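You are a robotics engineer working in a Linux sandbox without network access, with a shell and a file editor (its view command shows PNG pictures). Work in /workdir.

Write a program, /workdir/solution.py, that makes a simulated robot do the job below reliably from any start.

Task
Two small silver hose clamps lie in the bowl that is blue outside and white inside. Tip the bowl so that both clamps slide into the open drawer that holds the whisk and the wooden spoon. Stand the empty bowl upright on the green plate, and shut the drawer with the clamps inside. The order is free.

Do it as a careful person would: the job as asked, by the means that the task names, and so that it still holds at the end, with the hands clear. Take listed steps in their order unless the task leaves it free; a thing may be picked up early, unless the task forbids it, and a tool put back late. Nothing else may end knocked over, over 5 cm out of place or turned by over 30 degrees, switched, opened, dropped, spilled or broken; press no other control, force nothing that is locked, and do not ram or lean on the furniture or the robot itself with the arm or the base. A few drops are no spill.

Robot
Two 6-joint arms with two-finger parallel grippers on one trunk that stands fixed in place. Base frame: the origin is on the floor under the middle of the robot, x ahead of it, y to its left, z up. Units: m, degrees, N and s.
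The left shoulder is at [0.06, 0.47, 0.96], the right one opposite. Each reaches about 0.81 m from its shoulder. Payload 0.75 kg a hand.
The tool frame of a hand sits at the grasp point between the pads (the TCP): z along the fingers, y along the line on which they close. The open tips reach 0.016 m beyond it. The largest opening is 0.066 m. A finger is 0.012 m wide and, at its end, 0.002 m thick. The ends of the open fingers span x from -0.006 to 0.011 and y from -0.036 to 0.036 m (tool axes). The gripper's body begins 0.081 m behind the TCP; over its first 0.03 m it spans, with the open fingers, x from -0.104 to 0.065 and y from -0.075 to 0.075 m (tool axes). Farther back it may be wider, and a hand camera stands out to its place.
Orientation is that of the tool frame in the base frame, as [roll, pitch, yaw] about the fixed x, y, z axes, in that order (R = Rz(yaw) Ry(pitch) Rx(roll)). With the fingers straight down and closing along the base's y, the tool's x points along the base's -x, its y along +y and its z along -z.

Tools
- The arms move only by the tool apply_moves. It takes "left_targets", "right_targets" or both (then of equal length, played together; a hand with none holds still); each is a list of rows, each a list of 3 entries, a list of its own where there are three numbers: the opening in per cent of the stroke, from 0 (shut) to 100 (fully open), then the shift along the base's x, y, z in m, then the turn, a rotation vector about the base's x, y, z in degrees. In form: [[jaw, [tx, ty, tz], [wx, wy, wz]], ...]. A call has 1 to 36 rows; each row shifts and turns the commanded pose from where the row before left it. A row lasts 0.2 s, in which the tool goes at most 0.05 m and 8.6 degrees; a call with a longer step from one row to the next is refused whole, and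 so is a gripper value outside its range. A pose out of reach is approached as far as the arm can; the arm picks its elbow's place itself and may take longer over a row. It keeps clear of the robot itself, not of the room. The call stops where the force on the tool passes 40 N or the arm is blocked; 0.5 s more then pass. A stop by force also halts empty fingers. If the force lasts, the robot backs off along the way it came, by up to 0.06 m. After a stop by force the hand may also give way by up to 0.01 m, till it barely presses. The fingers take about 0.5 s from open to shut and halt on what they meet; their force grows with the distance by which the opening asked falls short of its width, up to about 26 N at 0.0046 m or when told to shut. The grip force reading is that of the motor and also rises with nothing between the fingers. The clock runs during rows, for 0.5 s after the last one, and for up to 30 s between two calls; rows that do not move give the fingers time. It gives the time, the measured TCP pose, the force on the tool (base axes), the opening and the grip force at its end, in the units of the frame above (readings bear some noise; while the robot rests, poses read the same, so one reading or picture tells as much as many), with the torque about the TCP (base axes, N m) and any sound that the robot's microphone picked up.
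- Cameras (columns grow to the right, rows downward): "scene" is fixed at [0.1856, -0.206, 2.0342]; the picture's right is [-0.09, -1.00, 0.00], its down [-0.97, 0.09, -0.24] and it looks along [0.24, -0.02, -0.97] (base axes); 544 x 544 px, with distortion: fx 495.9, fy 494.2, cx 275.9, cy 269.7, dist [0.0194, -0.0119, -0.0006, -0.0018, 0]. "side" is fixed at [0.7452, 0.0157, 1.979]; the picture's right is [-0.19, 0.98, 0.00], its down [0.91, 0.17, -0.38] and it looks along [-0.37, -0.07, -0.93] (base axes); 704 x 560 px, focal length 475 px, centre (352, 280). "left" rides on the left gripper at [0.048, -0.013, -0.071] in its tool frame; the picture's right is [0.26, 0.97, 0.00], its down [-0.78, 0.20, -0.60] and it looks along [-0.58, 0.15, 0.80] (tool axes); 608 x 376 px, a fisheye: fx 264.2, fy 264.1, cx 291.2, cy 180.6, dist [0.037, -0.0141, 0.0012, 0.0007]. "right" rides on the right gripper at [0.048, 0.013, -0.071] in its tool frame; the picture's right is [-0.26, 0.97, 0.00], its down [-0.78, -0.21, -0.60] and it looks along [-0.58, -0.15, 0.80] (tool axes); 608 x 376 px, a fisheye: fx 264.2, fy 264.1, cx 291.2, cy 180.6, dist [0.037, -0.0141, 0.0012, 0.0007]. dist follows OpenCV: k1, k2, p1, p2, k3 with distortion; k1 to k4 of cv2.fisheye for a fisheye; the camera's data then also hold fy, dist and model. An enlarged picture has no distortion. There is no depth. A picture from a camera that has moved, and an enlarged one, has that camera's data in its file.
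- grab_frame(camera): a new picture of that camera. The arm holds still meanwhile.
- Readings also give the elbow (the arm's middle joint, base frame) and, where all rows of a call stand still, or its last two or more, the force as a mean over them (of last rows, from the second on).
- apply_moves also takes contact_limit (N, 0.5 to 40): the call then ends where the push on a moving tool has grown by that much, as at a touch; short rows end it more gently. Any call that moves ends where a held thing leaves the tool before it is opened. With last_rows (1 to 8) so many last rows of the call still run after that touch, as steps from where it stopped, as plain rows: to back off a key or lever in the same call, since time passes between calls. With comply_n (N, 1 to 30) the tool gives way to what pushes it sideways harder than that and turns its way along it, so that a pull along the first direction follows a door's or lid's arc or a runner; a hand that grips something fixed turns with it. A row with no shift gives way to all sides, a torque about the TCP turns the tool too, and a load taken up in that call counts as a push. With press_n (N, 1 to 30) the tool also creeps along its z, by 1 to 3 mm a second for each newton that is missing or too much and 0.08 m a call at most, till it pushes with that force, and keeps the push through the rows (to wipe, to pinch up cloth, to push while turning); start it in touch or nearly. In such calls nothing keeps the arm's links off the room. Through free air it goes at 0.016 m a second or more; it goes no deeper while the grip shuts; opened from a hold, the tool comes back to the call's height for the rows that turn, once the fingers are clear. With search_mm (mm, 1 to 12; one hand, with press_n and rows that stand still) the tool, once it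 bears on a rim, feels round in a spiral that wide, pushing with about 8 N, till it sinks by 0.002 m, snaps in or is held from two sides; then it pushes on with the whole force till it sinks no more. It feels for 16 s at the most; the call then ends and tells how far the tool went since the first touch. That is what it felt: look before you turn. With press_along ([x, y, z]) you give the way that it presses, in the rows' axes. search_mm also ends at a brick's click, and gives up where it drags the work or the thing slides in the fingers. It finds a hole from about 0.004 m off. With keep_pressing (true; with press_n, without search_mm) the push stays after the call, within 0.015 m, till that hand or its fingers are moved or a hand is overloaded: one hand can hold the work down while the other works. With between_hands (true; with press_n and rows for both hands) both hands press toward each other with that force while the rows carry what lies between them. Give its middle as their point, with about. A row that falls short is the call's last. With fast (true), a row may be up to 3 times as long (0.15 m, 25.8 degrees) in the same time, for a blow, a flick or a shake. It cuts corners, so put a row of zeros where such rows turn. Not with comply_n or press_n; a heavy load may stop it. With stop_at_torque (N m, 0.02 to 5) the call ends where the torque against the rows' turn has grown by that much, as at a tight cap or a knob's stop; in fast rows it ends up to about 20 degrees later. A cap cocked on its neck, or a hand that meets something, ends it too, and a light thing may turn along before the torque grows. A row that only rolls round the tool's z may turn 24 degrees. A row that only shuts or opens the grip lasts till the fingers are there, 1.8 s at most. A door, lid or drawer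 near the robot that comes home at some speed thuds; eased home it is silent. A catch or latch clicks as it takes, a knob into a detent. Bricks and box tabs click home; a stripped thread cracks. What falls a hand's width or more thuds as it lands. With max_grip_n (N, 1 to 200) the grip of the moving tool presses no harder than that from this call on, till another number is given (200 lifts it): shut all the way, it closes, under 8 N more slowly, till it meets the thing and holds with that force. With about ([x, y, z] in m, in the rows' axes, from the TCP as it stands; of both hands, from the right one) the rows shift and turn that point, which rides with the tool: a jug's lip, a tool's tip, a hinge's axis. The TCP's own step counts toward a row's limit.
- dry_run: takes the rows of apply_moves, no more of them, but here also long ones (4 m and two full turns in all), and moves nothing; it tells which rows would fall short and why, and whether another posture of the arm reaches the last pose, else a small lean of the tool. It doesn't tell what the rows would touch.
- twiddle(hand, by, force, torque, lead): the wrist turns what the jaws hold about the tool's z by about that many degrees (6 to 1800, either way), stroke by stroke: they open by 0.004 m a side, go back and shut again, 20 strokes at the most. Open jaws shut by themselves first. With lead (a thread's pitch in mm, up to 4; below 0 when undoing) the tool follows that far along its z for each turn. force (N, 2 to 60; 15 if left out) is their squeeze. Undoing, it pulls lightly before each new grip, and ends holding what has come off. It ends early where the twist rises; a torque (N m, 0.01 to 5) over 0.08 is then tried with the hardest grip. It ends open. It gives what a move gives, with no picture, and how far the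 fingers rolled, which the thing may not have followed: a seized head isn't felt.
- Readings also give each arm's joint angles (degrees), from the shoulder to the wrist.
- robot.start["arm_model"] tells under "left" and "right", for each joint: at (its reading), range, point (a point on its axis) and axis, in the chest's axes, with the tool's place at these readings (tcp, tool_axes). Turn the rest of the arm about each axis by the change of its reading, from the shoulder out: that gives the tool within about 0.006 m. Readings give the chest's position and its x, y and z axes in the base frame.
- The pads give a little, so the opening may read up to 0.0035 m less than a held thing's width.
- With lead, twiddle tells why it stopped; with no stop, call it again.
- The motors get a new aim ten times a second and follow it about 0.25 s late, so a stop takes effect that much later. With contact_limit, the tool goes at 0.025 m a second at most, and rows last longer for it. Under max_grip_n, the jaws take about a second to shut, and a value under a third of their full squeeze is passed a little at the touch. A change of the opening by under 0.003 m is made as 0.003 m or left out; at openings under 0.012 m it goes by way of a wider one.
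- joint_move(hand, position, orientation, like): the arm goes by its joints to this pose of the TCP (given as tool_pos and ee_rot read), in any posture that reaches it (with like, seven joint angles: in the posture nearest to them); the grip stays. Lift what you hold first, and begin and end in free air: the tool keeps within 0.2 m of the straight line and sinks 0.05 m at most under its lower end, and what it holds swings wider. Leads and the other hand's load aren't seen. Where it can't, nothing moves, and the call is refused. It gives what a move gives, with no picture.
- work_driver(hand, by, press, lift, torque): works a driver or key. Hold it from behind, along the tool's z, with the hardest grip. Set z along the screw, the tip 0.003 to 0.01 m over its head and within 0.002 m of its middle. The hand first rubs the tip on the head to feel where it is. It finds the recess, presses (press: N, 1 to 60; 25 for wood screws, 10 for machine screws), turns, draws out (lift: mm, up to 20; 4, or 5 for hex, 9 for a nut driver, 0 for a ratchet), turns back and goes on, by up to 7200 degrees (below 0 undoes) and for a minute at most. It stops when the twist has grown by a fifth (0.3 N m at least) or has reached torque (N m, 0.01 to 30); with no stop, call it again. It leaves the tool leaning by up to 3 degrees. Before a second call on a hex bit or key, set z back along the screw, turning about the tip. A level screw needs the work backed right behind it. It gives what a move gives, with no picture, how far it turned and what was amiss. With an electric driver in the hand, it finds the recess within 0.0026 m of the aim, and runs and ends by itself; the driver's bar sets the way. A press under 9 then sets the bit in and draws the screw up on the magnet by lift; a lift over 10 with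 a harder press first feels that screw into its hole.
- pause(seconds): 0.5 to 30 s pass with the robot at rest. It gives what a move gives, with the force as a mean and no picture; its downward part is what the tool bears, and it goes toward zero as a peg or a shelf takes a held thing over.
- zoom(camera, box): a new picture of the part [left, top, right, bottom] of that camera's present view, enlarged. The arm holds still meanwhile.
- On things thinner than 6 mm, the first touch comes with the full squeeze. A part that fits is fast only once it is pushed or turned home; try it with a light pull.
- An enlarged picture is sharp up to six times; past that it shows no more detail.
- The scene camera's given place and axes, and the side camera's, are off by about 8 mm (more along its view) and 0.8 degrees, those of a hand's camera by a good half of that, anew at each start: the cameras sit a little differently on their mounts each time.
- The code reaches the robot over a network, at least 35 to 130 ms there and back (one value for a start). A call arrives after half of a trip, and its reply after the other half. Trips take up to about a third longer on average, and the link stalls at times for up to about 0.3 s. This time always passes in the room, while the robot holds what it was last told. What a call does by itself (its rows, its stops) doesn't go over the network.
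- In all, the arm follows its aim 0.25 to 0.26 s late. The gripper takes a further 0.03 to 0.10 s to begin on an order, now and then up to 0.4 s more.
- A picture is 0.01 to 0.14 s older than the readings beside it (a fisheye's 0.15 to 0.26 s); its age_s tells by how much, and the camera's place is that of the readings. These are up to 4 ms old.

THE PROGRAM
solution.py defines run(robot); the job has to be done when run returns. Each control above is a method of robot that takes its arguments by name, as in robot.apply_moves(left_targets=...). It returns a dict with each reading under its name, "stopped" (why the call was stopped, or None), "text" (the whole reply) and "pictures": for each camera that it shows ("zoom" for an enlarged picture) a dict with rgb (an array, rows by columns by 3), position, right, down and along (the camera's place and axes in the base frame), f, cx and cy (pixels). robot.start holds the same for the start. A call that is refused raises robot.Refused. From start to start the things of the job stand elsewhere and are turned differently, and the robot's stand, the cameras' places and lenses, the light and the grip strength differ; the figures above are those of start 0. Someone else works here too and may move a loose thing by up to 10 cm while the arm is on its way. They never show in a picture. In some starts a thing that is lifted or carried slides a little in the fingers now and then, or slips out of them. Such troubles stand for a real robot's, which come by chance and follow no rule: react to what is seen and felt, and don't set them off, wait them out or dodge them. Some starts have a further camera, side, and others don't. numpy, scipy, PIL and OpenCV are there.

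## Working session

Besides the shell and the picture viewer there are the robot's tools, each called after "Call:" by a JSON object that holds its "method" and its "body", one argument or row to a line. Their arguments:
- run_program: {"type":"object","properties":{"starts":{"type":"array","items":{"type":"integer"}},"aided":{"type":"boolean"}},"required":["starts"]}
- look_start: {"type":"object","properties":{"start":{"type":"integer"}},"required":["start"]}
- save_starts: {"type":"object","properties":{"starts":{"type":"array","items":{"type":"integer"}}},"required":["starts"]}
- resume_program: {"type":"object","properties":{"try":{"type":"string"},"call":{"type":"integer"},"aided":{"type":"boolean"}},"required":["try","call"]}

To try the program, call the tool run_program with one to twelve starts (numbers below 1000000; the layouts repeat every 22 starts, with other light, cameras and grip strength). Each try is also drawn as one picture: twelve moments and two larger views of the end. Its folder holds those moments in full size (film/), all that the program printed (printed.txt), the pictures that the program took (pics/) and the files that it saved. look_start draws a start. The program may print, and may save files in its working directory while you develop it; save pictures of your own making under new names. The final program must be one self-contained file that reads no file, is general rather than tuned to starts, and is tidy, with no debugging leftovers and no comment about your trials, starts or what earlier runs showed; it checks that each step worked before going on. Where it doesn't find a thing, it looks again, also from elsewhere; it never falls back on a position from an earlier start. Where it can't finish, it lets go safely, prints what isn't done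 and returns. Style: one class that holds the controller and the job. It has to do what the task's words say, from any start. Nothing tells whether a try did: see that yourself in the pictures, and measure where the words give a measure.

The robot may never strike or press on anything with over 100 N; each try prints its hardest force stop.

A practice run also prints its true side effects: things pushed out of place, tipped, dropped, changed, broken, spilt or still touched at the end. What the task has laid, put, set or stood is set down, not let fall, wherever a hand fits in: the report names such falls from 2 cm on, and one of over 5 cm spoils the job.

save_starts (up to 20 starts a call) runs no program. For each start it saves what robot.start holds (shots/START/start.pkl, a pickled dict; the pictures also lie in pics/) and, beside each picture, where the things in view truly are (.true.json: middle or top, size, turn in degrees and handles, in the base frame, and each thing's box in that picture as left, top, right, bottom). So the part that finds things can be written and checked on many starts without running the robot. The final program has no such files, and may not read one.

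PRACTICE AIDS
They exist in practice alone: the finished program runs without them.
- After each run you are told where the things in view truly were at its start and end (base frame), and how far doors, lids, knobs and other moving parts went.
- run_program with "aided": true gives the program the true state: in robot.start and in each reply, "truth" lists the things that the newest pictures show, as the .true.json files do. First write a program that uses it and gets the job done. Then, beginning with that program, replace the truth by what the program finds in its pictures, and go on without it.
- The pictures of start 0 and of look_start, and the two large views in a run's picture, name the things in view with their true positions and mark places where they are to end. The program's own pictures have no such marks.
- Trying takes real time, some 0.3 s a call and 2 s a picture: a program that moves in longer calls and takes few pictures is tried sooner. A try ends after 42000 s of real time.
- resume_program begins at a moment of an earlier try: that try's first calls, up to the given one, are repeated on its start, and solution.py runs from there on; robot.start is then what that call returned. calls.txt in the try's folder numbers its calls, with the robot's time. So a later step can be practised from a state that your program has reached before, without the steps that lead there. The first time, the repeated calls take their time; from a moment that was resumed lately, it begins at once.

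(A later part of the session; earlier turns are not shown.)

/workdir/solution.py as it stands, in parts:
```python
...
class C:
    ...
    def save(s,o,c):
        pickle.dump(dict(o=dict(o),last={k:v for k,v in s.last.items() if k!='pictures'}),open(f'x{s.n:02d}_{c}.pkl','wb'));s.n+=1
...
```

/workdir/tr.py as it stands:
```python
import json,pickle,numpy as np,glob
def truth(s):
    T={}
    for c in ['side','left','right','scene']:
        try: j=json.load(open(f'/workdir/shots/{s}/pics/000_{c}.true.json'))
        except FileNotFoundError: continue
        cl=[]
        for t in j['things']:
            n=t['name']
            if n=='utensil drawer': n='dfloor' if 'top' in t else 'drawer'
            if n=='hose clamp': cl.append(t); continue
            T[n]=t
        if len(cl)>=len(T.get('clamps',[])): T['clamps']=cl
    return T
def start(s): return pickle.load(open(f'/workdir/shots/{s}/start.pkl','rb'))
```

```bash
cd /workdir; ls runs/003_start0 runs/003_start0/*/; cat runs/003_start0/calls.txt | cut -c1-200; cat runs/003_start0/printed.txt | cut -c1-700 | head -50
```

```text
runs/003_start0:
calls.txt
film
film.png
pics
printed.txt
solution.py
x00_zoom.pkl
x01_right.pkl
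x02_zoom.pkl
x03_right.pkl
x04_right.pkl
x05_left.pkl

runs/003_start0/film/:
00_0s.png
01_0s.png
02_5s.png
03_5s.png
04_5s.png
05_5s.png
06_11s.png
07_11s.png
08_11s.png
09_11s.png
10_11s.png
11_11s.png

runs/003_start0/pics/:
000_left.json
000_left.png
000_right.json
000_right.png
000_scene.json
000_scene.png
000_side.json
000_side.png
001_zoom.json
001_zoom.png
007_right.json
007_right.png
008_zoom.json
008_zoom.png
011_right.json
011_right.png
014_right.json
014_right.png
015_left.json
015_left.png
1 0.1 s zoom
2 0.9 s apply_moves
3 3.2 s apply_moves
4 4.6 s apply_moves
5 5.3 s apply_moves
6 5.4 s grab_frame
7 5.4 s zoom
8 7.1 s apply_moves
9 9.2 s apply_moves
10 9.3 s grab_frame
11 10.7 s apply_moves
12 10.7 s grab_frame
13 10.8 s grab_frame
14 10.8 s dry_run
6.04 times; it has an f, cx and cy of its own
{'position': array([ 0.1856, -0.206 ,  2.0342]), 'right': array([-0.0922, -0.9957,  0.    ]), 'down': array([-0.9675,  0.0896, -0.2364]), 'along': array([ 0.2354, -0.0218, -0.9717]), 'f': 2995.0, 'cx': 144.3, 'cy': 857.2, 'age_s': 0.028} (544, 544, 3)
go [ 0.305 -0.287  1.164] err [-0.0001 -0.0001  0.0001] [0. 0. 0.] None [36.8, -6.7, 0.0, 77.4, 0.0, 109.8, 36.6] [-4.9, -3.3, -7.0] []
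clock: 0.9
left_tool_pos: [0.3001, 0.4706, 1.1599]
left_ee_rot: [-179.9, -0.4, 180.0]
left_wrist_force: [-1.2, -0.2, -1.2]
left_mean force: [-0.53, -0.5, -1.23]
left_wrist_torque: [-0.03, -0.36, 0.0]
left_finger_gap: 0.066
left_gripper_force: 0.0
left_joint angles: [-0.2, -19.2, 0.0, 90.3, 0.1, 109.3, -0.2]
left_elbow: [0.0179, 0.47, 1.2629]
right_tool_pos: [0.3047, -0.2873, 1.1645]
right_ee_rot: [-179.7, -0.3, -179.9]
right_wrist_force: [-4.9, -3.3, -7.0]
right_mean force: [-3.72, -2.64, -6.37]
right_wrist_torque: [0.24, -0.31, -0.03]
right_finger_gap: 0.066
right_gripper_force: 0.0
right_joint angles: [36.8, -6.7, 0.0, 77.4, 0.0, 109.8, 36.6]
right_elbow: [0.0791, -0.4561, 1.2649]
right joints allow a turn about the tool's z of: [130.0, -210.0]
chest position: [-0.0001, -0.0, 0.96]
chest axes: [[1.0, 0.0, 0.0], [0.0, 1.0, 0.0], [0.0, 0.0, 1.0]]
dict_keys(['stopped', 'text', 'clock', 'left_tool_pos', 'left_ee_rot', 'left_wrist_force', 'left_mean force', 'left_wrist_torque', 'left_finger_gap', 'left_gripper_force', 'left_joint angles', 'left_elbow', 'right_tool_pos', 'right_ee_rot', 'right_wrist_force', 'right_mean force', 'right_wrist_torque', 'right_finger_gap', 'right_gripper_force', 'right_joint angles', 'right_elbow', "right joints allow a turn about the tool's z of", 'chest position', 'chest axes', 'truth', 'pictures'])
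go [ 0.48 -0.33  1.06] err [-0.0036  0.0001  0.0041] [0.5 0.1 0.2] None [20.3, -10.7, 0.0, 112.7, -6.9, 32.4, 10.0] [0.5, 2.6, 6.5] []
go [ 0.52  -0.33   0.985] err [ 0.0012 -0.0011  0.0012] [ 0.1 -0.1  0.1] None [17.8, 1.0, 0.0, 118.8, -16.1, 8.9, 17.9] [2.2, 1.7, 6.8] []
go [ 0.52  -0.33   0.985] err [ 0.0016 -0.0021 -0.0004] [-0.2 -0.4  0.1] None [17.8, 1.1, 0.0, 119.0, -18.8, 8.5, 20.3] [1.8, 1.7, 6.3] []
taken
dict_keys(['stopped', 'text', 'taken', 'truth', 'pictures'])
go [ 0.45 -0.3   1.1 ] err [ 0.0007  0.0031 -0.0192] [-0.8  1.8  0.1] None [28.5, -12.2, 0.0, 110.1, -15.4, 40.2, 21.8] [1.5, 0.2, -8.9] []
go [ 0.33 -0.15  1.  ] err [-0.0021 -0.005   0.014 ] [ 1.7 -0.7 -0.6] None [48.8, -0.9, 0.0, 102.0, 2.0, 60.1, -4.5] [-8.9, -11.8, -6.0] []
go [ 0.36 -0.17  0.92] err [0.0008 0.0059 0.0066] [-0.4 -0.   0.8] None [42.6, 1.8, 0.0, 121.8, 15.4, 23.6, -23.7] [1.1, 2.0, 6.9] []
{'stopped': None, 'text': 'right hand would fall short: row 1 (row 1: the arm is stretched; short by 0.183 m and 0.0 degrees; no clear posture reaches the last pose from here)', 'right hand would fall short': 'row 1 (row 1: the arm is stretched; short by 0.183 m and 0.0 degrees; no clear posture reaches the last pose from here)', 'truth': [{'name': 'cereal bowl', 'centre': [0.658, -0.304, 0.948], 'size': [0.15, 0.148, 0.068], 'yaw': -135.0, 'tilt': 0, 'foot_top_z': [0.914, 0.982]}, {'name': 'utensil drawer', 'top': [0.55, -0.086, 0.701], 'size': [0.378, 0.4], 'yaw': -135.0}, {'name': 'hose clamp', 'centre': [0.655, -0.306, 0.928], 'size': [0.039, 0.031, 0.012], 'yaw': -135.0, 'tilt': 0, 'foo
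```

View /workdir/runs/003_start0/film.png

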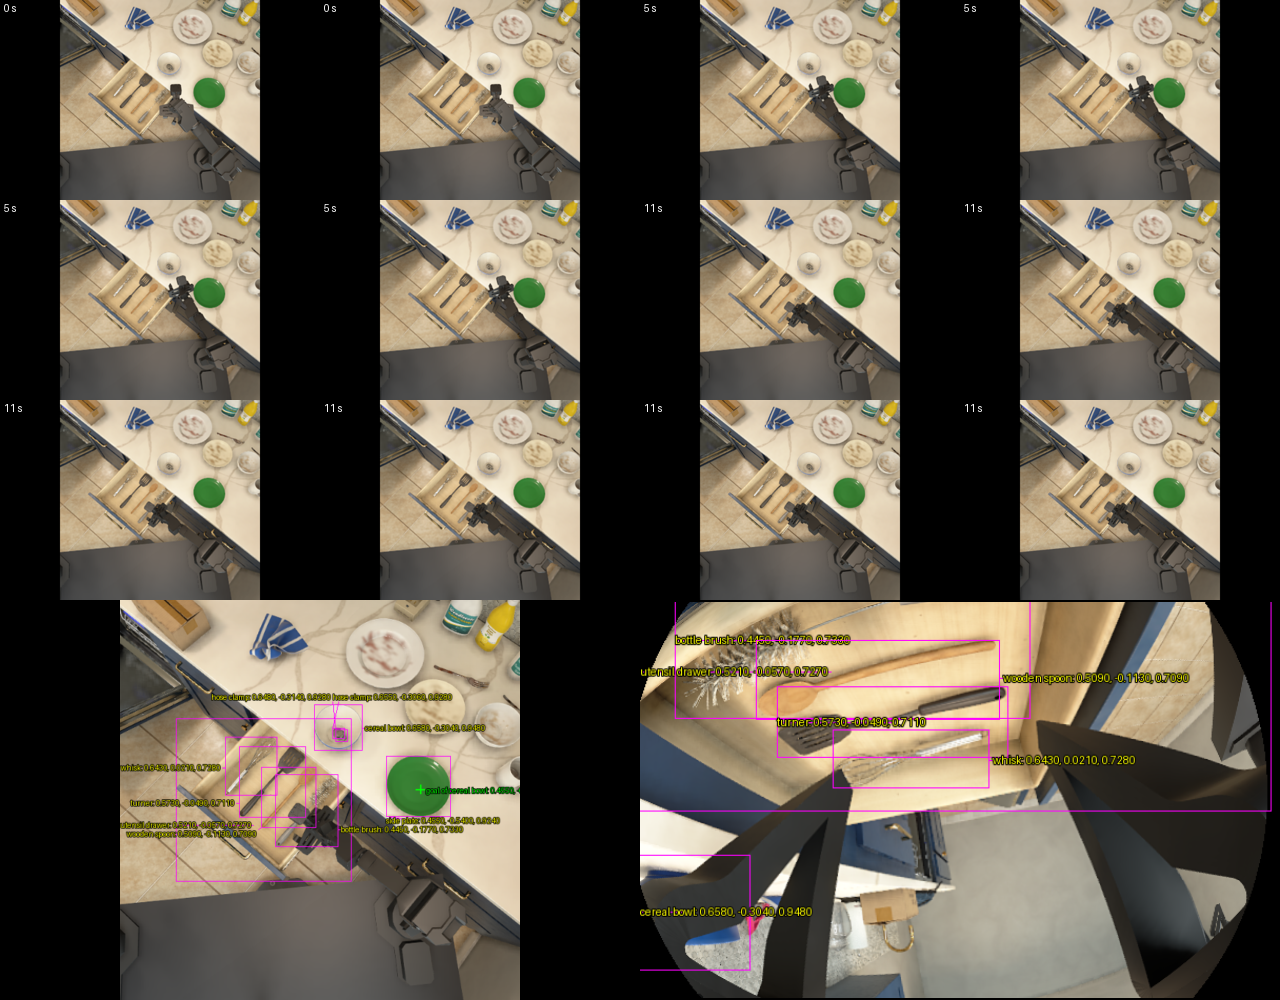

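```bash
cd /workdir; python3 -c "
from PIL import Image
r='runs/003_start0/pics/'
W=Image.new('RGB',(1216,544+376))
a=Image.open(r+'001_zoom.png');W.paste(a,(0,0))
a=Image.open(r+'008_zoom.png').rotate(180);print(a.size);W.paste(a,(608,0))
W.paste(Image.open(r+'007_right.png').rotate(180),(0,544));W.paste(Image.open(r+'011_right.png').rotate(180),(608,544))
W.save('pics/a.png')"; cat runs/003_start0/pics/008_zoom.json
```

```text
(608, 608)
{"position": [0.4349, -0.3407, 0.9901], "right": [-0.0881, 0.9764, 0.1973], "down": [0.0596, -0.1925, 0.9795], "along": [0.9944, 0.0981, -0.0412], "f": 400.2, "cx": 280.8, "cy": 429.3, "age_s": 0.215}
```

View /workdir/pics/a.png

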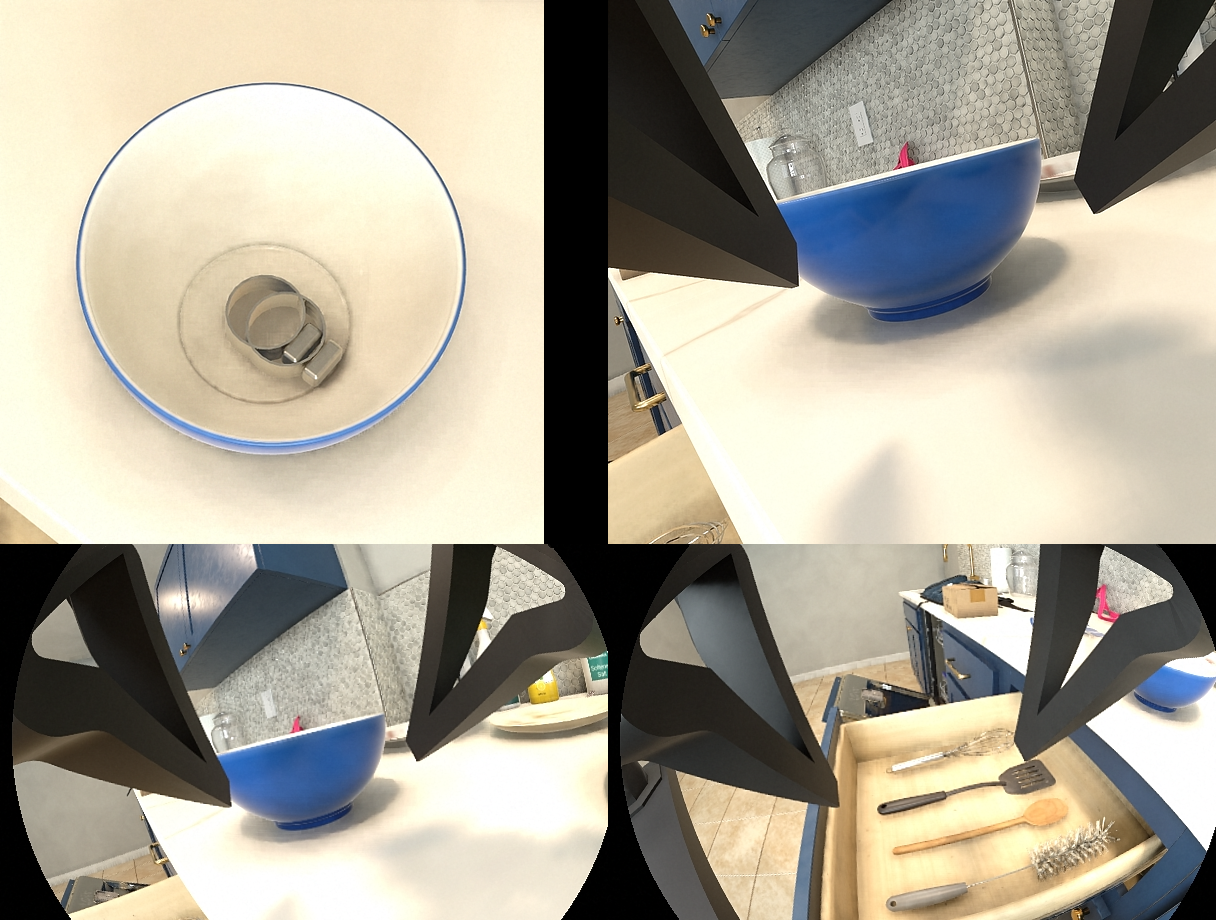

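```bash
cd /workdir; cat > cam.py <<'E'
import numpy as np, cv2
class Cam:
    def __init__(s,p):
        s.rgb=p.get('rgb'); s.pos=np.array(p['position'],float)
        A=np.array([p['right'],p['down'],p['along']],float); U,_,V=np.linalg.svd(A); s.A=U@V
        s.f=np.array([p['f'],p.get('fy',p['f'])],float); s.c=np.array([p['cx'],p['cy']],float)
        s.d=np.array(p['dist'],float) if p.get('dist') is not None else None
        s.fish=p.get('model')=='fisheye'
        s.K=np.array([[s.f[0],0,s.c[0]],[0,s.f[1],s.c[1]],[0,0,1]])
    def project(s,P):
        q=(np.asarray(P,float)-s.pos)@s.A.T
        if s.fish:
            r=np.hypot(q[...,0],q[...,1])+1e-12;t=np.arctan2(r,q[...,2]);k=s.d
            td=t*(1+k[0]*t**2+k[1]*t**4+k[2]*t**6+k[3]*t**8)
            xy=q[...,:2]*(td/r)[...,None]
        else:
            xy=q[...,:2]/q[...,2:]
            if s.d is not None:
                k1,k2,p1,p2,k3=s.d;x,y=xy[...,0],xy[...,1];r2=np.minimum(x*x+y*y,1.5);g=1+k1*r2+k2*r2**2+k3*r2**3
                xy=np.stack([x*g+2*p1*x*y+p2*(r2+2*x*x),y*g+p1*(r2+2*y*y)+2*p2*x*y],-1)
        return xy*s.f+s.c
    def rays(s,px):
        px=np.asarray(px,float).reshape(-1,2)
        if s.fish:
            xy=(px-s.c)/s.f;td=np.linalg.norm(xy,axis=1)+1e-12;t=td.copy();k=s.d
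            for _ in range(8): t=td/(1+k[0]*t**2+k[1]*t**4+k[2]*t**6+k[3]*t**8)
            q=np.c_[xy*(np.sin(t)/td)[:,None],np.cos(t)]
        else:
            xy=cv2.undistortPoints(px[:,None],s.K,s.d)[:,0];q=np.c_[xy,np.ones(len(xy))];q/=np.linalg.norm(q,axis=1)[:,None]
        return q@s.A
    def onz(s,px,z):
        r=s.rays(px);return s.pos+r*((z-s.pos[2])/r[:,2])[:,None]
E
cat > prof.py <<'E'
import pickle,numpy as np,cv2
from cam import *
from scipy.optimize import least_squares
from scipy.spatial.transform import Rotation as Rot
p=pickle.load(open('runs/003_start0/x02_zoom.pkl','rb'))['o']['pictures']['zoom'];c=Cam(p)
im=c.rgb.astype(int);m=((im[...,2]-im[...,0]>25)).astype(np.uint8)
n,l,st,_=cv2.connectedComponentsWithStats(m);k=l[608-230,608-310];m=(l==k).astype(np.uint8)
ct=max(cv2.findContours(m,cv2.RETR_EXTERNAL,cv2.CHAIN_APPROX_NONE)[0],key=len)[:,0]
r=c.rays(ct)
# upright view
top=ct[(ct[:,1]>608-205)&(ct[:,0]>608-425)&(ct[:,0]<608-200)]
top=top[top[:,1]>608-(215+(608-top[:,0]-170)*(-62/260))]
bot=ct[(ct[:,1]<608-300)&(608-ct[:,0]>270)&(608-ct[:,0]<370)]
for rr in ([0,0,0],):
  # fit camera turn + distance from near rim arc
  def res(x):
    R=Rot.from_rotvec(x[:3]).as_matrix();d=c.rays(top)@R.T;o=c.pos+[0,0,x[3]]
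    t=np.linspace(.1,.23,400)[None,:,None];P=o+d[:,None]*t
    e=np.abs(np.hypot(P[...,0]-.658,P[...,1]+.304)-.075);i=e.argmin(1)
    return np.r_[P[np.arange(len(i)),i,2]-.980,x[:3]*0.01,x[3]*.1]
  x=least_squares(res,np.zeros(4),diff_step=1e-3).x;print(x,np.degrees(x[:3]))
R=Rot.from_rotvec(x[:3]).as_matrix();d=r@R.T;o=c.pos+[0,0,x[3]]
# closest approach to the axis
az=np.arctan2(d[:,1],d[:,0]);D=np.hypot(.658-o[0],-.304-o[1])
a0=az.min()+np.arcsin(.075/D)
da=az-a0;rad=D*np.sin(da);z=o[2]+D*np.cos(da)*d[:,2]/np.hypot(d[:,0],d[:,1])
print(np.degrees(a0-np.arctan2(-.304-o[1],.658-o[0])))
for zz in np.arange(.985,.905,-.004):
    s=np.abs(z-zz)<.0008
    if s.any():print(round(zz,3),round(rad[s].min(),4),round(rad[s].max(),4))
E
python3 prof.py
cat > rect.py <<'E'
from tr import *;from cam import *
import sys
u=np.array([1,-1,0])/2**.5;v=np.array([1,1,0])/2**.5
def rect(c,z,u0,v0,w,h,res):
    U,V=np.meshgrid(u0+np.arange(w)*res,v0+(h-np.arange(h))*res)
    P=U[...,None]*u+V[...,None]*v;P[...,2]=z
    px=c.project(P).astype(np.float32)
    return cv2.remap(c.rgb,px[...,0],px[...,1],cv2.INTER_LINEAR)
if __name__=='__main__':
    out=[]
    for z in (0.78,0.80,0.82):
        a=[rect(Cam(start(s)['pictures'][c]),z,0.12,0.06,500,540,.001).astype(float) for s in range(40) if abs(truth(s)['drawer']['handles'][0][1]-.112)<.003 for c in('scene','side')]
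        out.append(np.median(a,0))
    cv2.imwrite('pics/a.png',np.hstack(out).astype(np.uint8)[...,::-1])
E
python3 rect.py
```

```text
[ 4.19492178e-02 -7.53911908e-03 -6.67357024e-06 -1.01591895e-02] [ 2.40351313e+00 -4.31959705e-01 -3.82367409e-04]
0.5430994925263236
0.981 -0.0745 0.0678
0.977 -0.0744 0.0681
0.973 -0.0705 0.0672
0.969 -0.071 0.0665
0.965 -0.0691 0.0655
0.961 -0.0671 0.0645
0.957 -0.0657 0.0643
0.953 -0.0637 0.0648
0.949 -0.0618 0.0653
0.945 -0.0598 0.0654
0.941 -0.0567 0.0619
0.937 -0.0542 0.0593
0.933 -0.0521 0.0556
0.929 -0.0479 0.0517
0.925 -0.0432 0.0484
0.921 -0.0372 0.0423
0.917 -0.03 0.0361
0.913 -0.0233 0.0313
0.909 -0.0301 0.0358
```

View /workdir/pics/a.png

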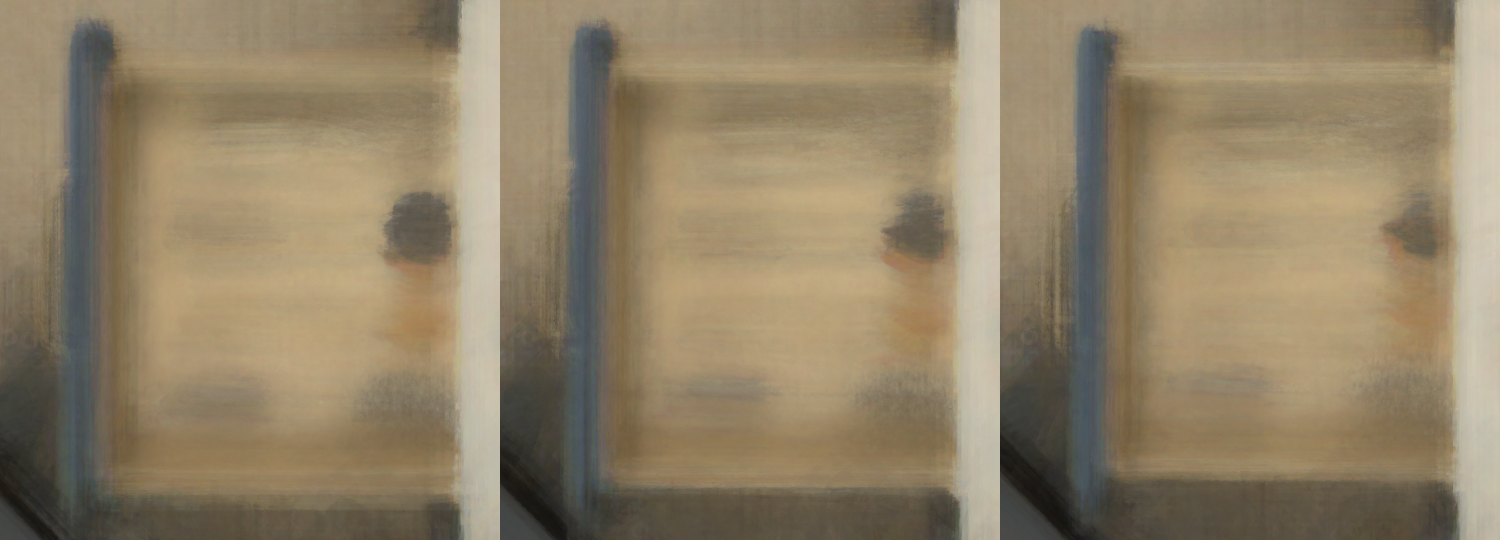

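```bash
cd /workdir; cat > r2.py <<'E'
from rect import *
ss=[s for s in range(40) if abs(truth(s)['drawer']['handles'][0][1]-.112)<.003]
print([s for s in range(40) if 'side' not in start(s)['pictures']])
cams=[Cam(start(s)['pictures'][c]) for s in ss for c in('scene','side')]
a=np.median([rect(c,0.914,-0.3,-0.8,750,750,.002) for c in cams],0).astype(np.uint8).copy()
for k in range(-3,13):
    x=int((k*.1+.3)/.002);cv2.line(a,(x,0),(x,8),(255,0,0));cv2.putText(a,f'{k*.1:.1f}',(x-10,20),0,.35,(255,0,0))
for k in range(-8,8):
    y=750-int((k*.1+.8)/.002);cv2.line(a,(0,y),(8,y),(255,0,0));cv2.putText(a,f'{k*.1:.1f}',(10,y+4),0,.35,(255,0,0))
cv2.imwrite('pics/a.png',a[...,::-1])
# edges: regress apparent place on view slope
def edge(z,axis,lo,hi,olo,ohi,fn,sign,sel=None):
    A=[];b=[]
    for c in cams:
        cu,cv=c.pos@u,c.pos@v
        if axis=='u': im=rect(c,z,lo,olo,int((hi-lo)/.001),int((ohi-olo)/.001),.001).astype(float);pr=np.median(fn(im),0);cc=cu
        else: im=rect(c,z,olo,lo,int((ohi-olo)/.001),int((hi-lo)/.001),.001).astype(float);pr=np.median(fn(im),1)[::-1];cc=cv
        g=sign*(pr[4:]-pr[:-4]);e=lo+(g.argmax()+2)*.001
        sl=(e-cc)/(c.pos[2]-z)
        if sel is None or sel(sl):A.append([1,sl]);b.append(e)
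    A=np.array(A);b=np.array(b);w=np.ones(len(b))
    for _ in range(10):
        x=np.linalg.lstsq(A*w[:,None],b*w,rcond=None)[0];r=b-A@x;w=1/np.sqrt(1+(r/.015)**2)
    return f'pos {x[0]:.4f} z {z+x[1]:.4f} n {len(b)} sd {1.48*np.median(abs(r)):.4f}'
lum=lambda im:im.mean(2);blue=lambda im:(im[...,2]-im[...,0])/(im.sum(2)+30)
print('counter',edge(.914,'u',.5,.65,.55,.8,lum,1))
print('front outer',edge(.81,'u',.13,.26,.43,.55,blue,1,lambda s:s<0))
print('front inner',edge(.81,'u',.16,.30,.2,.5,blue,-1))
print('front left end',edge(.81,'v',.5,.64,.195,.22,blue,-1))
print('front right end',edge(.81,'v',.03,.16,.195,.22,blue,1))
print('box right',edge(.81,'v',.07,.18,.28,.5,lum,1))
E
python3 r2.py
```

```text
[]
counter pos 0.5621 z 0.8970 n 54 sd 0.0139
front outer pos 0.2041 z 0.8291 n 45 sd 0.0109
front inner pos 0.2220 z 0.8323 n 54 sd 0.0109
front left end pos 0.5697 z 0.8270 n 54 sd 0.0193
front right end pos 0.0877 z 0.8422 n 54 sd 0.0235
box right pos 0.1171 z 0.8058 n 54 sd 0.0140
```

View /workdir/pics/a.png

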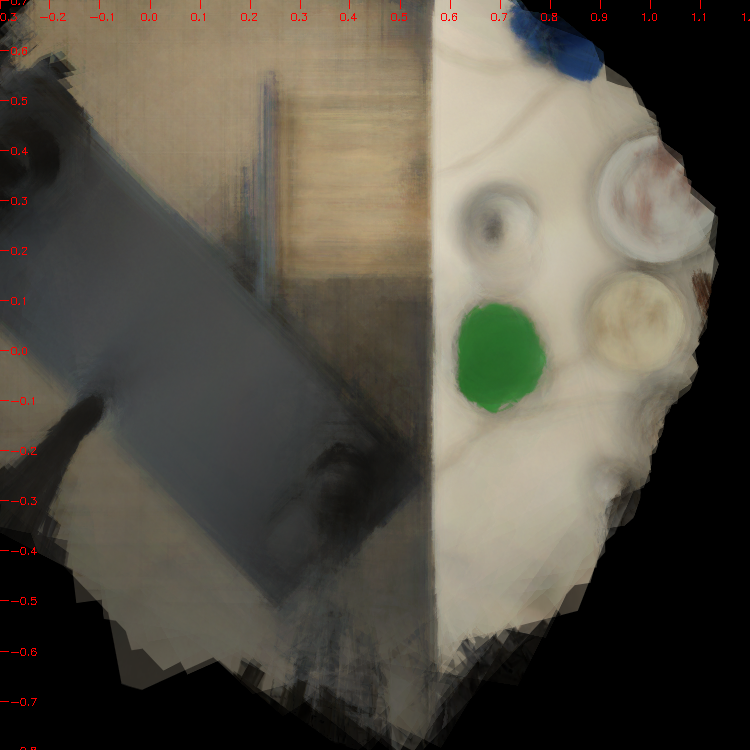

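```bash
cd /workdir; cat > plan1.py <<'E'
from tr import *;from kin import *
np.set_printoptions(precision=3,suppress=True,linewidth=160)
st=start(0);arm=Arm(st,'right');S=arm.pt[1];Z=np.array([0,0,1.])
u=np.array([1,-1,0])/2**.5;v=np.array([1,1,0])/2**.5
al=np.radians(13)
def grip(sign):
    z=np.array([np.sin(al),0,-np.cos(al)]);y=sign*np.array([np.cos(al),0,np.sin(al)])
    return np.array([-.072,0,-.012]),np.c_[np.cross(y,z),y,z]
def bowlR(yaw,tilt): return rv([0,0,yaw])@rv([0,tilt,0])
for s in (0,6,9,18):
  T=truth(s);B=np.array(T['cereal bowl']['centre']);B[2]=.982
  H=np.array(T['drawer']['handles'][0]);D=H+u*(0.40-0.169);D[2]=.78
  a0=np.arctan2(*(B-S)[1::-1])
  for sign in(-1,1):
    for dl in(0,20,30,40,-30):
      gp,gR=grip(sign)
      aD=np.arctan2(*(D-S)[1::-1])
      # y=-r: turn clockwise
      a1=aD+sign*np.radians(180-dl)
      path=[]
      for k in np.linspace(0,1,5): path.append((B+Z*.06*k,a0,0))
      M=S+(D-S)*np.array([1,1,0])/np.linalg.norm((D-S)[:2])*.44;M[2]=1.02
      for k in np.linspace(0,1,25)[1:]: path.append(((B+Z*.06)*(1-k)+M*k,a0+(a1-a0)*k,np.radians(15)*k*k))
      def at(th,lip): return lip-bowlR(a1,th)@[.075,0,0]
      L0=M+bowlR(a1,np.radians(15))@[.075,0,0]
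      for k in np.linspace(0,1,12)[1:]:
          th=np.radians(15+55*k);path.append((at(th,L0*(1-k)+(D+Z*.05)*k),a1,th))
      for th in np.radians(np.arange(75,131,5)): path.append((at(th,D+Z*.03),a1,th))
      q=np.array([np.arctan2(*(B-S)[1::-1]),.5,1,0,1.2,-sign*-1.57*-1]);Q=[];E=[]
      q[5]=sign*1.57*-1
      best=None
      for q6 in(-1.57,1.57):
          q[5]=q6;R=bowlR(a0,0);qq,e=arm.ik(B+R@gp,R@gR,q)
          if e<1e-3 and abs(qq[3])<1:best=qq
      q=best
      for c,yw,th in path:
          R=bowlR(yw,th);q,e=arm.ik(c+R@gp,R@gR,q);Q.append(np.degrees(q));E.append(e)
      Q=np.array(Q);W=arm.fk(q)[2][4]
      print(s,sign,dl,'err %.3f'%max(E),'min',Q.min(0).round(),'max',Q.max(0).round(),'step',abs(np.diff(Q,axis=0)).max(0).round(),'W',np.array([W@u-D@u,W@v-D@v,W[2],W[0]]))
E
python3 plan1.py
```

```text
0 -1 0 err 0.000 min [ 16.  26.  28. -11. -98. -90.] max [ 43.  46. 116.   0. 111.  90.] step [ 3.  4.  9.  2. 13.  9.] W [-0.011 -0.263  0.84   0.321]
0 -1 20 err 0.000 min [ 16.  25.  42. -10.  23. -90.] max [ 45.  48. 110. 150. 104.  73.] step [ 2.  4.  9. 26.  8. 27.] W [ 0.08  -0.251  0.84   0.393]
0 -1 30 err 0.000 min [ 16.  24.  47. -10.  34. -90.] max [ 46.  51. 102. 138. 101.  64.] step [ 2.  4.  9. 18.  7. 19.] W [ 0.122 -0.233  0.84   0.436]
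0 -1 40 err 0.000 min [ 16.  24.  51. -10.  45. -90.] max [ 48.  54.  92. 127.  99.  55.] step [ 2.  3.  8. 13.  6. 14.] W [ 0.161 -0.208  0.84   0.481]
0 -1 -30 err 0.258 min [  16.   27.   11. -138.   34.  -90.] max [ 61.  53. 102.   0. 119. 175.] step [ 3.  7. 14. 18.  8. 15.] W [-0.141 -0.222  0.84   0.257]
0 1 0 err 0.000 min [ 11.  27.  21.  -1. -98. -90.] max [ 43.  48. 116.  11. 115.  90.] step [ 3.  4.  9.  2. 13. 10.] W [-0.011 -0.263  0.84   0.321]
0 1 20 err 0.000 min [  12.   26.   39. -150.   23.  -73.] max [ 56.  48. 110.  10. 106.  90.] step [ 2.  4.  9. 26.  8. 27.] W [-0.1   -0.244  0.84   0.271]
0 1 30 err 0.000 min [  12.   25.   45. -138.   34.  -64.] max [ 61.  51. 102.  10. 102.  90.] step [ 2.  4.  9. 18.  7. 19.] W [-0.141 -0.222  0.84   0.257]
0 1 40 err 0.000 min [  12.   25.   50. -127.   45.  -55.] max [ 65.  54.  92.  10. 100.  90.] step [ 2.  3.  8. 13.  6. 14.] W [-0.177 -0.195  0.84   0.251]
0 1 -30 err 0.259 min [  10.   28.   11.   -0.   34. -175.] max [ 46.  53. 102. 138. 118.  90.] step [ 3.  7. 13. 18.  7. 15.] W [ 0.122 -0.233  0.84   0.436]
6 -1 0 err 0.004 min [   9.   23.   33.  -11. -105.  -90.] max [ 37.  44. 126.   0. 109.  90.] step [ 3.  4.  8.  2. 12.  9.] W [-0.034 -0.261  0.84   0.305]
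6 -1 20 err 0.000 min [  9.  22.  44. -10.  22. -90.] max [ 40.  45. 120. 148. 104.  73.] step [ 2.  4.  8. 29.  8. 30.] W [ 0.057 -0.257  0.84   0.373]
6 -1 30 err 0.000 min [  9.  22.  49. -10.  33. -90.] max [ 41.  47. 113. 135. 103.  64.] step [ 2.  4.  7. 19.  7. 20.] W [ 0.101 -0.243  0.84   0.414]
6 -1 40 err 0.000 min [  9.  21.  54. -10.  44. -90.] max [ 42.  50. 104. 124. 103.  55.] step [ 2.  4.  6. 13.  6. 15.] W [ 0.142 -0.222  0.84   0.457]
6 -1 -30 err 0.610 min [   9.   24.    2. -135.   70. -108.] max [ 58.  70. 113.   1. 126. 114.] step [ 21.  27. 111.  75.  30. 104.] W [-0.16  -0.209  0.84   0.253]
6 1 0 err 0.004 min [   5.   24.   29.   -0. -105.  -91.] max [ 38.  44. 126.  11. 111.  90.] step [ 3.  4.  8.  2. 12. 10.] W [-0.035 -0.261  0.84   0.305]
6 1 20 err 0.000 min [   5.   23.   42. -148.   22.  -73.] max [ 53.  45. 120.  10. 104.  90.] step [ 3.  4.  8. 29.  8. 30.] W [-0.122 -0.234  0.84   0.263]
6 1 30 err 0.000 min [   6.   22.   47. -135.   33.  -64.] max [ 58.  47. 113.  10. 103.  90.] step [ 2.  4.  7. 19.  7. 20.] W [-0.16  -0.209  0.84   0.253]
6 1 40 err 0.000 min [   6.   22.   52. -124.   44.  -55.] max [ 62.  50. 104.  10. 103.  90.] step [ 2.  4.  6. 13.  6. 15.] W [-0.194 -0.178  0.84   0.251]
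6 1 -30 err 0.610 min [   4.   24.    2.   -0.   70. -114.] max [ 44.  70. 113. 135. 126. 108.] step [ 21.  27. 111.  73.  30. 105.] W [ 0.101 -0.243  0.84   0.413]
9 -1 0 err 0.589 min [ 12.  32.   2. -13.  78. -90.] max [ 38.  70.  52.  45. 126. 175.] step [  5.   6.   7.  58.   4. 109.] W [ 0.043 -0.043  1.099  0.551]
9 -1 20 err 0.000 min [ 12.  30.  36. -10.  23. -90.] max [ 41.  49. 108. 150. 106.  73.] step [ 2.  4.  9. 26.  8. 26.] W [ 0.06  -0.256  0.84   0.411]
9 -1 30 err 0.000 min [ 12.  29.  36. -10.  34. -90.] max [ 42.  51. 101. 138. 103.  64.] step [ 2.  4.  9. 18.  7. 19.] W [ 0.103 -0.242  0.84   0.452]
9 -1 40 err 0.000 min [ 12.  28.  36. -10.  45. -90.] max [ 43.  55.  91. 128. 100.  55.] step [ 2.  4.  8. 13.  6. 14.] W [ 0.144 -0.221  0.84   0.496]
9 -1 -30 err 0.257 min [  12.   30.   11. -138.   34.  -90.] max [ 57.  53. 101.   0. 118. 175.] step [ 3.  9. 17. 18.  9. 17.] W [-0.159 -0.21   0.84   0.29 ]
9 1 0 err 0.590 min [   7.   33.    2.  -46.   77. -175.] max [ 44.  70.  52.  16. 126.  90.] step [  6.  10.  10.  62.   5. 114.] W [-0.063 -0.031  1.099  0.484]
9 1 20 err 0.000 min [   8.   31.   33. -150.   23.  -73.] max [ 52.  49. 108.  10. 108.  90.] step [ 2.  4.  9. 26.  8. 26.] W [-0.12  -0.235  0.84   0.3  ]
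9 1 30 err 0.000 min [   8.   30.   36. -138.   34.  -64.] max [ 57.  51. 101.  10. 105.  90.] step [ 2.  4.  9. 18.  7. 19.] W [-0.158 -0.21   0.84   0.29 ]
9 1 40 err 0.000 min [   9.   28.   36. -128.   45.  -55.] max [ 60.  55.  91.  10. 101.  90.] step [ 2.  4.  8. 13.  6. 14.] W [-0.193 -0.18   0.84   0.287]
9 1 -30 err 0.257 min [   6.   30.   11.   -0.   34. -175.] max [ 42.  53. 101. 138. 118.  90.] step [ 3.  9. 18. 18.  9. 17.] W [ 0.103 -0.242  0.84   0.452]
18 -1 0 err 0.079 min [  -4.   14.   34.  -11. -105.  -90.] max [ 24.  43. 141.   1. 108.  90.] step [ 3.  6.  7.  2. 12.  9.] W [-0.095 -0.254  0.838  0.268]
18 -1 20 err 0.000 min [ -4.  16.  45. -10.  21. -90.] max [ 27.  43. 135. 143. 114.  73.] step [ 2.  5.  6. 28.  9. 29.] W [-0.002 -0.263  0.84   0.326]
18 -1 30 err 0.000 min [ -4.  17.  50. -10.  32. -90.] max [ 28.  44. 128. 128. 111.  64.] step [ 2.  5.  6. 18.  8. 20.] W [ 0.043 -0.26   0.84   0.361]
18 -1 40 err 0.000 min [ -5.  19.  54. -10.  42. -90.] max [ 29.  46. 120. 117. 110.  55.] step [ 2.  4.  5. 13.  7. 15.] W [ 0.088 -0.248  0.84   0.401]
18 -1 -30 err 0.616 min [  -4.   23.    2.  -93.   70. -175.] max [ 57.  70.  71.  45. 126. 152.] step [ 36.   8.  12. 129.  28. 171.] W [-0.301  0.107  1.099  0.377]
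18 1 0 err 0.079 min [  -9.   14.   31.   -2. -105.  -90.] max [ 24.  43. 141.  11. 110.  90.] step [ 3.  6.  7.  2. 12. 10.] W [-0.095 -0.253  0.838  0.268]
18 1 20 err 0.000 min [  -8.   16.   43. -143.   21.  -73.] max [ 44.  43. 135.  10. 114.  90.] step [ 3.  5.  6. 28.  9. 29.] W [-0.171 -0.2    0.84   0.252]
18 1 30 err 0.000 min [  -8.   17.   48. -128.   32.  -64.] max [ 50.  44. 128.  10. 111.  90.] step [ 2.  5.  6. 18.  8. 20.] W [-0.203 -0.167  0.84   0.252]
18 1 40 err 0.000 min [  -7.   19.   53. -117.   42.  -55.] max [ 54.  46. 120.  10. 110.  90.] step [ 2.  4.  5. 13.  7. 15.] W [-0.229 -0.129  0.84   0.261]
18 1 -30 err 0.610 min [ -10.   23.    2.  -45.   70. -147.] max [ 33.  70.  71.  94. 126. 175.] step [ 36.   9.  10. 130.  29. 173.] W [ 0.297 -0.117  1.099  0.641]
```

```bash
cd /workdir; cat > solution.py <<'E'
import numpy as np, pickle
from scipy.spatial.transform import Rotation as Rot
np.set_printoptions(precision=3,suppress=True,linewidth=160)
Z=np.array([0,0,1.])
def rv(v): return Rot.from_rotvec(v).as_matrix()
def frame(z,y):
    z=np.array(z,float);z/=np.linalg.norm(z);y=np.array(y,float);y-=z*(y@z);y/=np.linalg.norm(y)
    return np.c_[np.cross(y,z),y,z]
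def bowlR(yaw,tilt): return rv([0,0,yaw])@rv([0,tilt,0])
class C:
    def __init__(s,robot):
        s.r=robot;s.last=robot.start;s.jaw=100;s.n=0;s.cmd=s.pose()
    def pose(s): return np.array(s.last['right_tool_pos']),Rot.from_euler('xyz',s.last['right_ee_rot'],degrees=True).as_matrix()
    def T(s,n): return [t for t in s.last['truth'] if t['name']==n]
    def path(s,poses,v=0.03,w=6,tag='',**k):
        rows=[];p0,R0=s.cmd
        for p,R in poses:
            d=np.array(p)-p0;r=np.degrees(Rot.from_matrix(R@R0.T).as_rotvec())
            n=int(max(1,np.ceil(np.linalg.norm(d)/v),np.ceil(np.linalg.norm(r)/w)))
            rows+=[[s.jaw,(d/n).tolist(),(r/n).tolist()]]*n;p0,R0=np.array(p),R
        for i in range(0,len(rows),36):
            s.last=s.r.apply_moves(right_targets=rows[i:i+36],**k)
            if s.last['stopped']:break
        p1,R1=s.pose();L=s.last
        s.cmd=s.pose() if L['stopped'] else (p0,R0)
        print(tag,L['clock'],p0,'err',p1-p0,np.round(np.degrees(Rot.from_matrix(R1@R0.T).as_rotvec()),1),L['stopped'],L['right_joint angles'],L['right_wrist_force'],L['right_wrist_torque'],L['right_finger_gap'],L['right_gripper_force'],[l for l in L['text'].split('\n') if not l.startswith(('left','right_','chest','clock','right joints'))])
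        print('    ',[(t['centre'],t.get('tilt',t.get('now'))) for t in L['truth'] if t['name'] in('cereal bowl','hose clamp','utensil drawer') and 'centre' in t])
    def go(s,p,R,**k): s.path([(p,R)],**k)
    def settle(s,p,R,n=2):
        for _ in range(n):
            p1,R1=s.pose()
            if np.linalg.norm(p-p1)<.003:break
            s.go(s.cmd[0]+p-p1,R@R1.T@s.cmd[1],tag='settle')
    def pic(s,c):
        o=s.r.grab_frame(camera=c);s.save(o,c);return o
    def save(s,o,c):
        pickle.dump(dict(o=dict(o),last={k:v for k,v in s.last.items() if k!='pictures'}),open(f'x{s.n:02d}_{c}.pkl','wb'));s.n+=1
def run(robot):
    c=C(robot);S=np.array([.06,-.47,.96])
    u=np.array([1,-1,0])/2**.5;v=np.array([1,1,0])/2**.5
    B=np.array(c.T('cereal bowl')[0]['centre']);B[2]=.982
    P=np.array(c.T('side plate')[0]['centre'])
    H=np.array([t for t in c.T('utensil drawer') if 'handles' in t][0]['handles'][0])
    al=np.radians(13);gp=np.array([-.071,0,-.012]);gR=frame([np.sin(al),0,-np.cos(al)],[1,0,0])
    hand=lambda b,yaw,t=0:(b+bowlR(yaw,t)@gp,bowlR(yaw,t)@gR)
    a0=np.arctan2(*(B-S)[1::-1]);r=bowlR(a0,0)[:,0]
    c.go(*hand(B+Z*.1-r*.08,a0),tag='look');c.pic('right')
    c.go(*hand(B+Z*.055-r*.012,a0),tag='pre');c.pic('right')
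    c.go(*hand(B,a0),v=.015,tag='down');c.settle(*hand(B,a0));c.pic('right')
    c.jaw=0;c.go(*c.cmd,tag='shut');c.pic('right')
    c.go(*hand(B+Z*.06,a0),v=.012,tag='lift');c.pic('right');c.pic('scene')
    D=H+u*(.42-.169)+v*.01;D[2]=.80
    aD=np.arctan2(*(D-S)[1::-1]);a1=aD+np.radians(180-28)
    M=S+bowlR(aD,0)[:,0]*.45;M[2]=1.02
    way=[hand((B+Z*.06)*(1-k)+M*k,a0+(a1-a0)*k,np.radians(15)*k*k) for k in np.linspace(0,1,28)[1:]]
    at=lambda th,lip: hand(lip-bowlR(a1,th)@[.075,0,0],a1,th)
    L0=M+bowlR(a1,np.radians(15))@[.075,0,0]
    way2=[at(np.radians(15+45*k),L0*(1-k*(2-k))+(D+Z*.05)*k*(2-k)) if 0 else at(np.radians(15+45*k),L0*(1-k)+(D+Z*.03)*k) for k in np.linspace(0,1,12)[1:]]
    c.path(way,tag='turn');c.pic('right');c.pic('scene')
    c.path(way2,tag='over');c.pic('right');c.pic('scene')
    way3=[]
    for th in range(70,131,10):
        way3.append(at(np.radians(th),D+Z*max(0,(th-105)*.002)))
        c.go(*way3[-1],w=4,tag=f'tilt{th}');c.pic('right')
    c.pic('scene');c.pic('side')
    c.path((way+way2+way3)[::-1][:-12],tag='back');c.pic('right')
    aP=np.arctan2(*(P-S)[1::-1]);Q=P.copy();Q[2]=.982+.006
    c.go(*hand(Q+Z*.06,aP),tag='overplate');c.pic('right');c.pic('scene')
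    c.go(*hand(Q+Z*.02,aP),v=.01,tag='low');c.pic('right')
    for dz in(.012,.006,0,-.006,-.012): c.go(*hand(Q+Z*dz,aP),v=.004,tag='set')
    c.jaw=40;c.go(*c.cmd,tag='open');c.pic('right')
    c.go(*hand(Q+Z*.07-bowlR(aP,0)[:,0]*.012,aP),v=.015,tag='up');c.pic('right');c.pic('scene')
E
```

```text
(no output)
```

Call:
{"method": "run_program", "body": {
  "starts": [0],
  "aided": true
}}

```text
start 0: the program ran to its end; ended at 65 s after 55 calls; force stops 6, the hardest at 48 N; side effects: bottle brush was pushed out of place; picture: runs/004_start0/film.png
truly, at the start (base frame, m): cereal bowl middle [0.658, -0.304, 0.948], turned -135.0 degrees; utensil drawer top [0.55, -0.086, 0.701], turned -135.0 degrees; hose clamp middle [0.655, -0.306, 0.928], turned -135.0 degrees; hose clamp middle [0.648, -0.314, 0.928], turned -135.0 degrees; side plate middle [0.455, -0.54, 0.924], turned -21.0 degrees; utensil drawer middle [0.521, -0.057, 0.727], slid to 0.38 (shut 0.0, open 0.42)
truly, at the end (base frame, m): cereal bowl middle [0.581, -0.101, 0.735], turned 42.0 degrees; utensil drawer top [0.55, -0.086, 0.701], turned -135.0 degrees; hose clamp middle [0.505, -0.082, 0.717], turned 114.0 degrees; hose clamp middle [0.501, -0.072, 0.716], turned 114.0 degrees; side plate middle [0.455, -0.54, 0.924], turned -21.0 degrees; utensil drawer middle [0.52, -0.057, 0.727], slid to 0.3804 (shut 0.0, open 0.42); bottle brush middle [0.418, -0.202, 0.731], turned -39.0 degrees; wooden spoon middle [0.51, -0.112, 0.709], turned -45.0 degrees; turner middle [0.587, -0.02, 0.711], turned -38.0 degrees; side plate middle [0.721, -0.636, 0.924], turned -135.0 degrees
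truly, parts that move: utensil drawer slides from 0 (shut) to 420 (open) mm: 380 at the start, 380 to 380.5 on the way, 380.4 at the end
row 19 (right hand): the force on the tool passed its limit at 40 N (the readings are from after the stop); the commanded pose is now the measured one']
     [([0.482, -0.208, 0.849], 94), ([0.52, -0.057, 0.727], 0.3805)]
set 58.7 [ 0.385 -0.528  0.982] err [ 0.079  0.234 -0.047] [ 25.1   3.6 -63.1] stopped in row 19 (right hand): the held thing left the tool; the commanded pose is now the measured one [21.9, 10.1, 0.0, 103.2, 4.8, 51.0, -174.8] [-0.9, -1.1, -0.9] [0.02, -0.02, 0.0] 0.0 19.0 ['right hand out of reach, approached as far as the arm can: row 19 (row 19: joint 6 at its end (1 is at the shoulder); short by 0.004 m and 1.0 degrees)', 'stops so far: 6, the hardest at 48 N', 'stopped in row 19 (right hand): the held thing left the tool; the commanded pose is now the measured one']
     [([0.581, -0.101, 0.736], 1), ([0.52, -0.057, 0.727], 0.3804)]
set 60.6 [ 0.385 -0.528  0.976] err [ 0.078  0.229 -0.044] [ 23.6   3.  -62.2] None [22.0, 10.0, 0.0, 103.6, 3.2, 51.2, -175.0] [13.9, 5.5, -1.4] [0.18, -0.22, -0.09] 0.0 18.8 ['right hand out of reach, approached as far as the arm can: row 2 (row 2: joint 6 at its end (1 is at the shoulder); short by 0.005 m and 2.0 degrees)', 'stops so far: 6, the hardest at 48 N']
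     [([0.581, -0.101, 0.735], 0), ([0.52, -0.057, 0.727], 0.3804)]
set 61.6 [ 0.385 -0.528  0.97 ] err [ 0.076  0.229 -0.041] [ 23.6   2.9 -61.9] None [22.0, 10.0, 0.0, 104.3, 3.1, 50.5, -175.1] [12.2, 3.3, 2.4] [-0.1, 0.43, -0.03] 0.0 18.5 ['stops so far: 6, the hardest at 48 N']
     [([0.581, -0.101, 0.735], 0), ([0.52, -0.057, 0.727], 0.3804)]
set 62.5 [ 0.385 -0.528  0.964] err [ 0.078  0.23  -0.036] [ 24.1   2.4 -61.8] None [22.1, 10.0, 0.0, 104.7, 3.1, 49.4, -175.2] [7.4, 2.5, 4.7] [-0.19, 0.39, -0.02] 0.0 18.8 ['stops so far: 6, the hardest at 48 N']
     [([0.581, -0.101, 0.735], 0), ([0.52, -0.057, 0.727], 0.3804)]
open 63.5 [ 0.385 -0.528  0.964] err [ 0.077  0.23  -0.037] [ 24.1   2.5 -61.8] None [22.1, 10.0, 0.0, 104.8, 3.3, 49.4, -175.3] [1.8, 1.6, 1.3] [0.0, -0.21, -0.02] 0.026 0.1 ['stops so far: 6, the hardest at 48 N']
     [([0.581, -0.101, 0.735], 0), ([0.52, -0.057, 0.727], 0.3804)]
up 65.3 [ 0.373 -0.526  1.046] err [ 0.077  0.23  -0.052] [ 22.6   3.9 -62.2] None [23.0, 5.1, 0.0, 97.5, 2.6, 63.5, -173.3] [1.4, -1.6, -9.3] [0.22, -0.34, -0.02] 0.026 0.1 ['stops so far: 6, the hardest at 48 N']
     [([0.581, -0.101, 0.735], 0), ([0.505, -0.082, 0.717], 90), ([0.501, -0.072, 0.716], 90), ([0.52, -0.057, 0.727], 0.3804)]
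```

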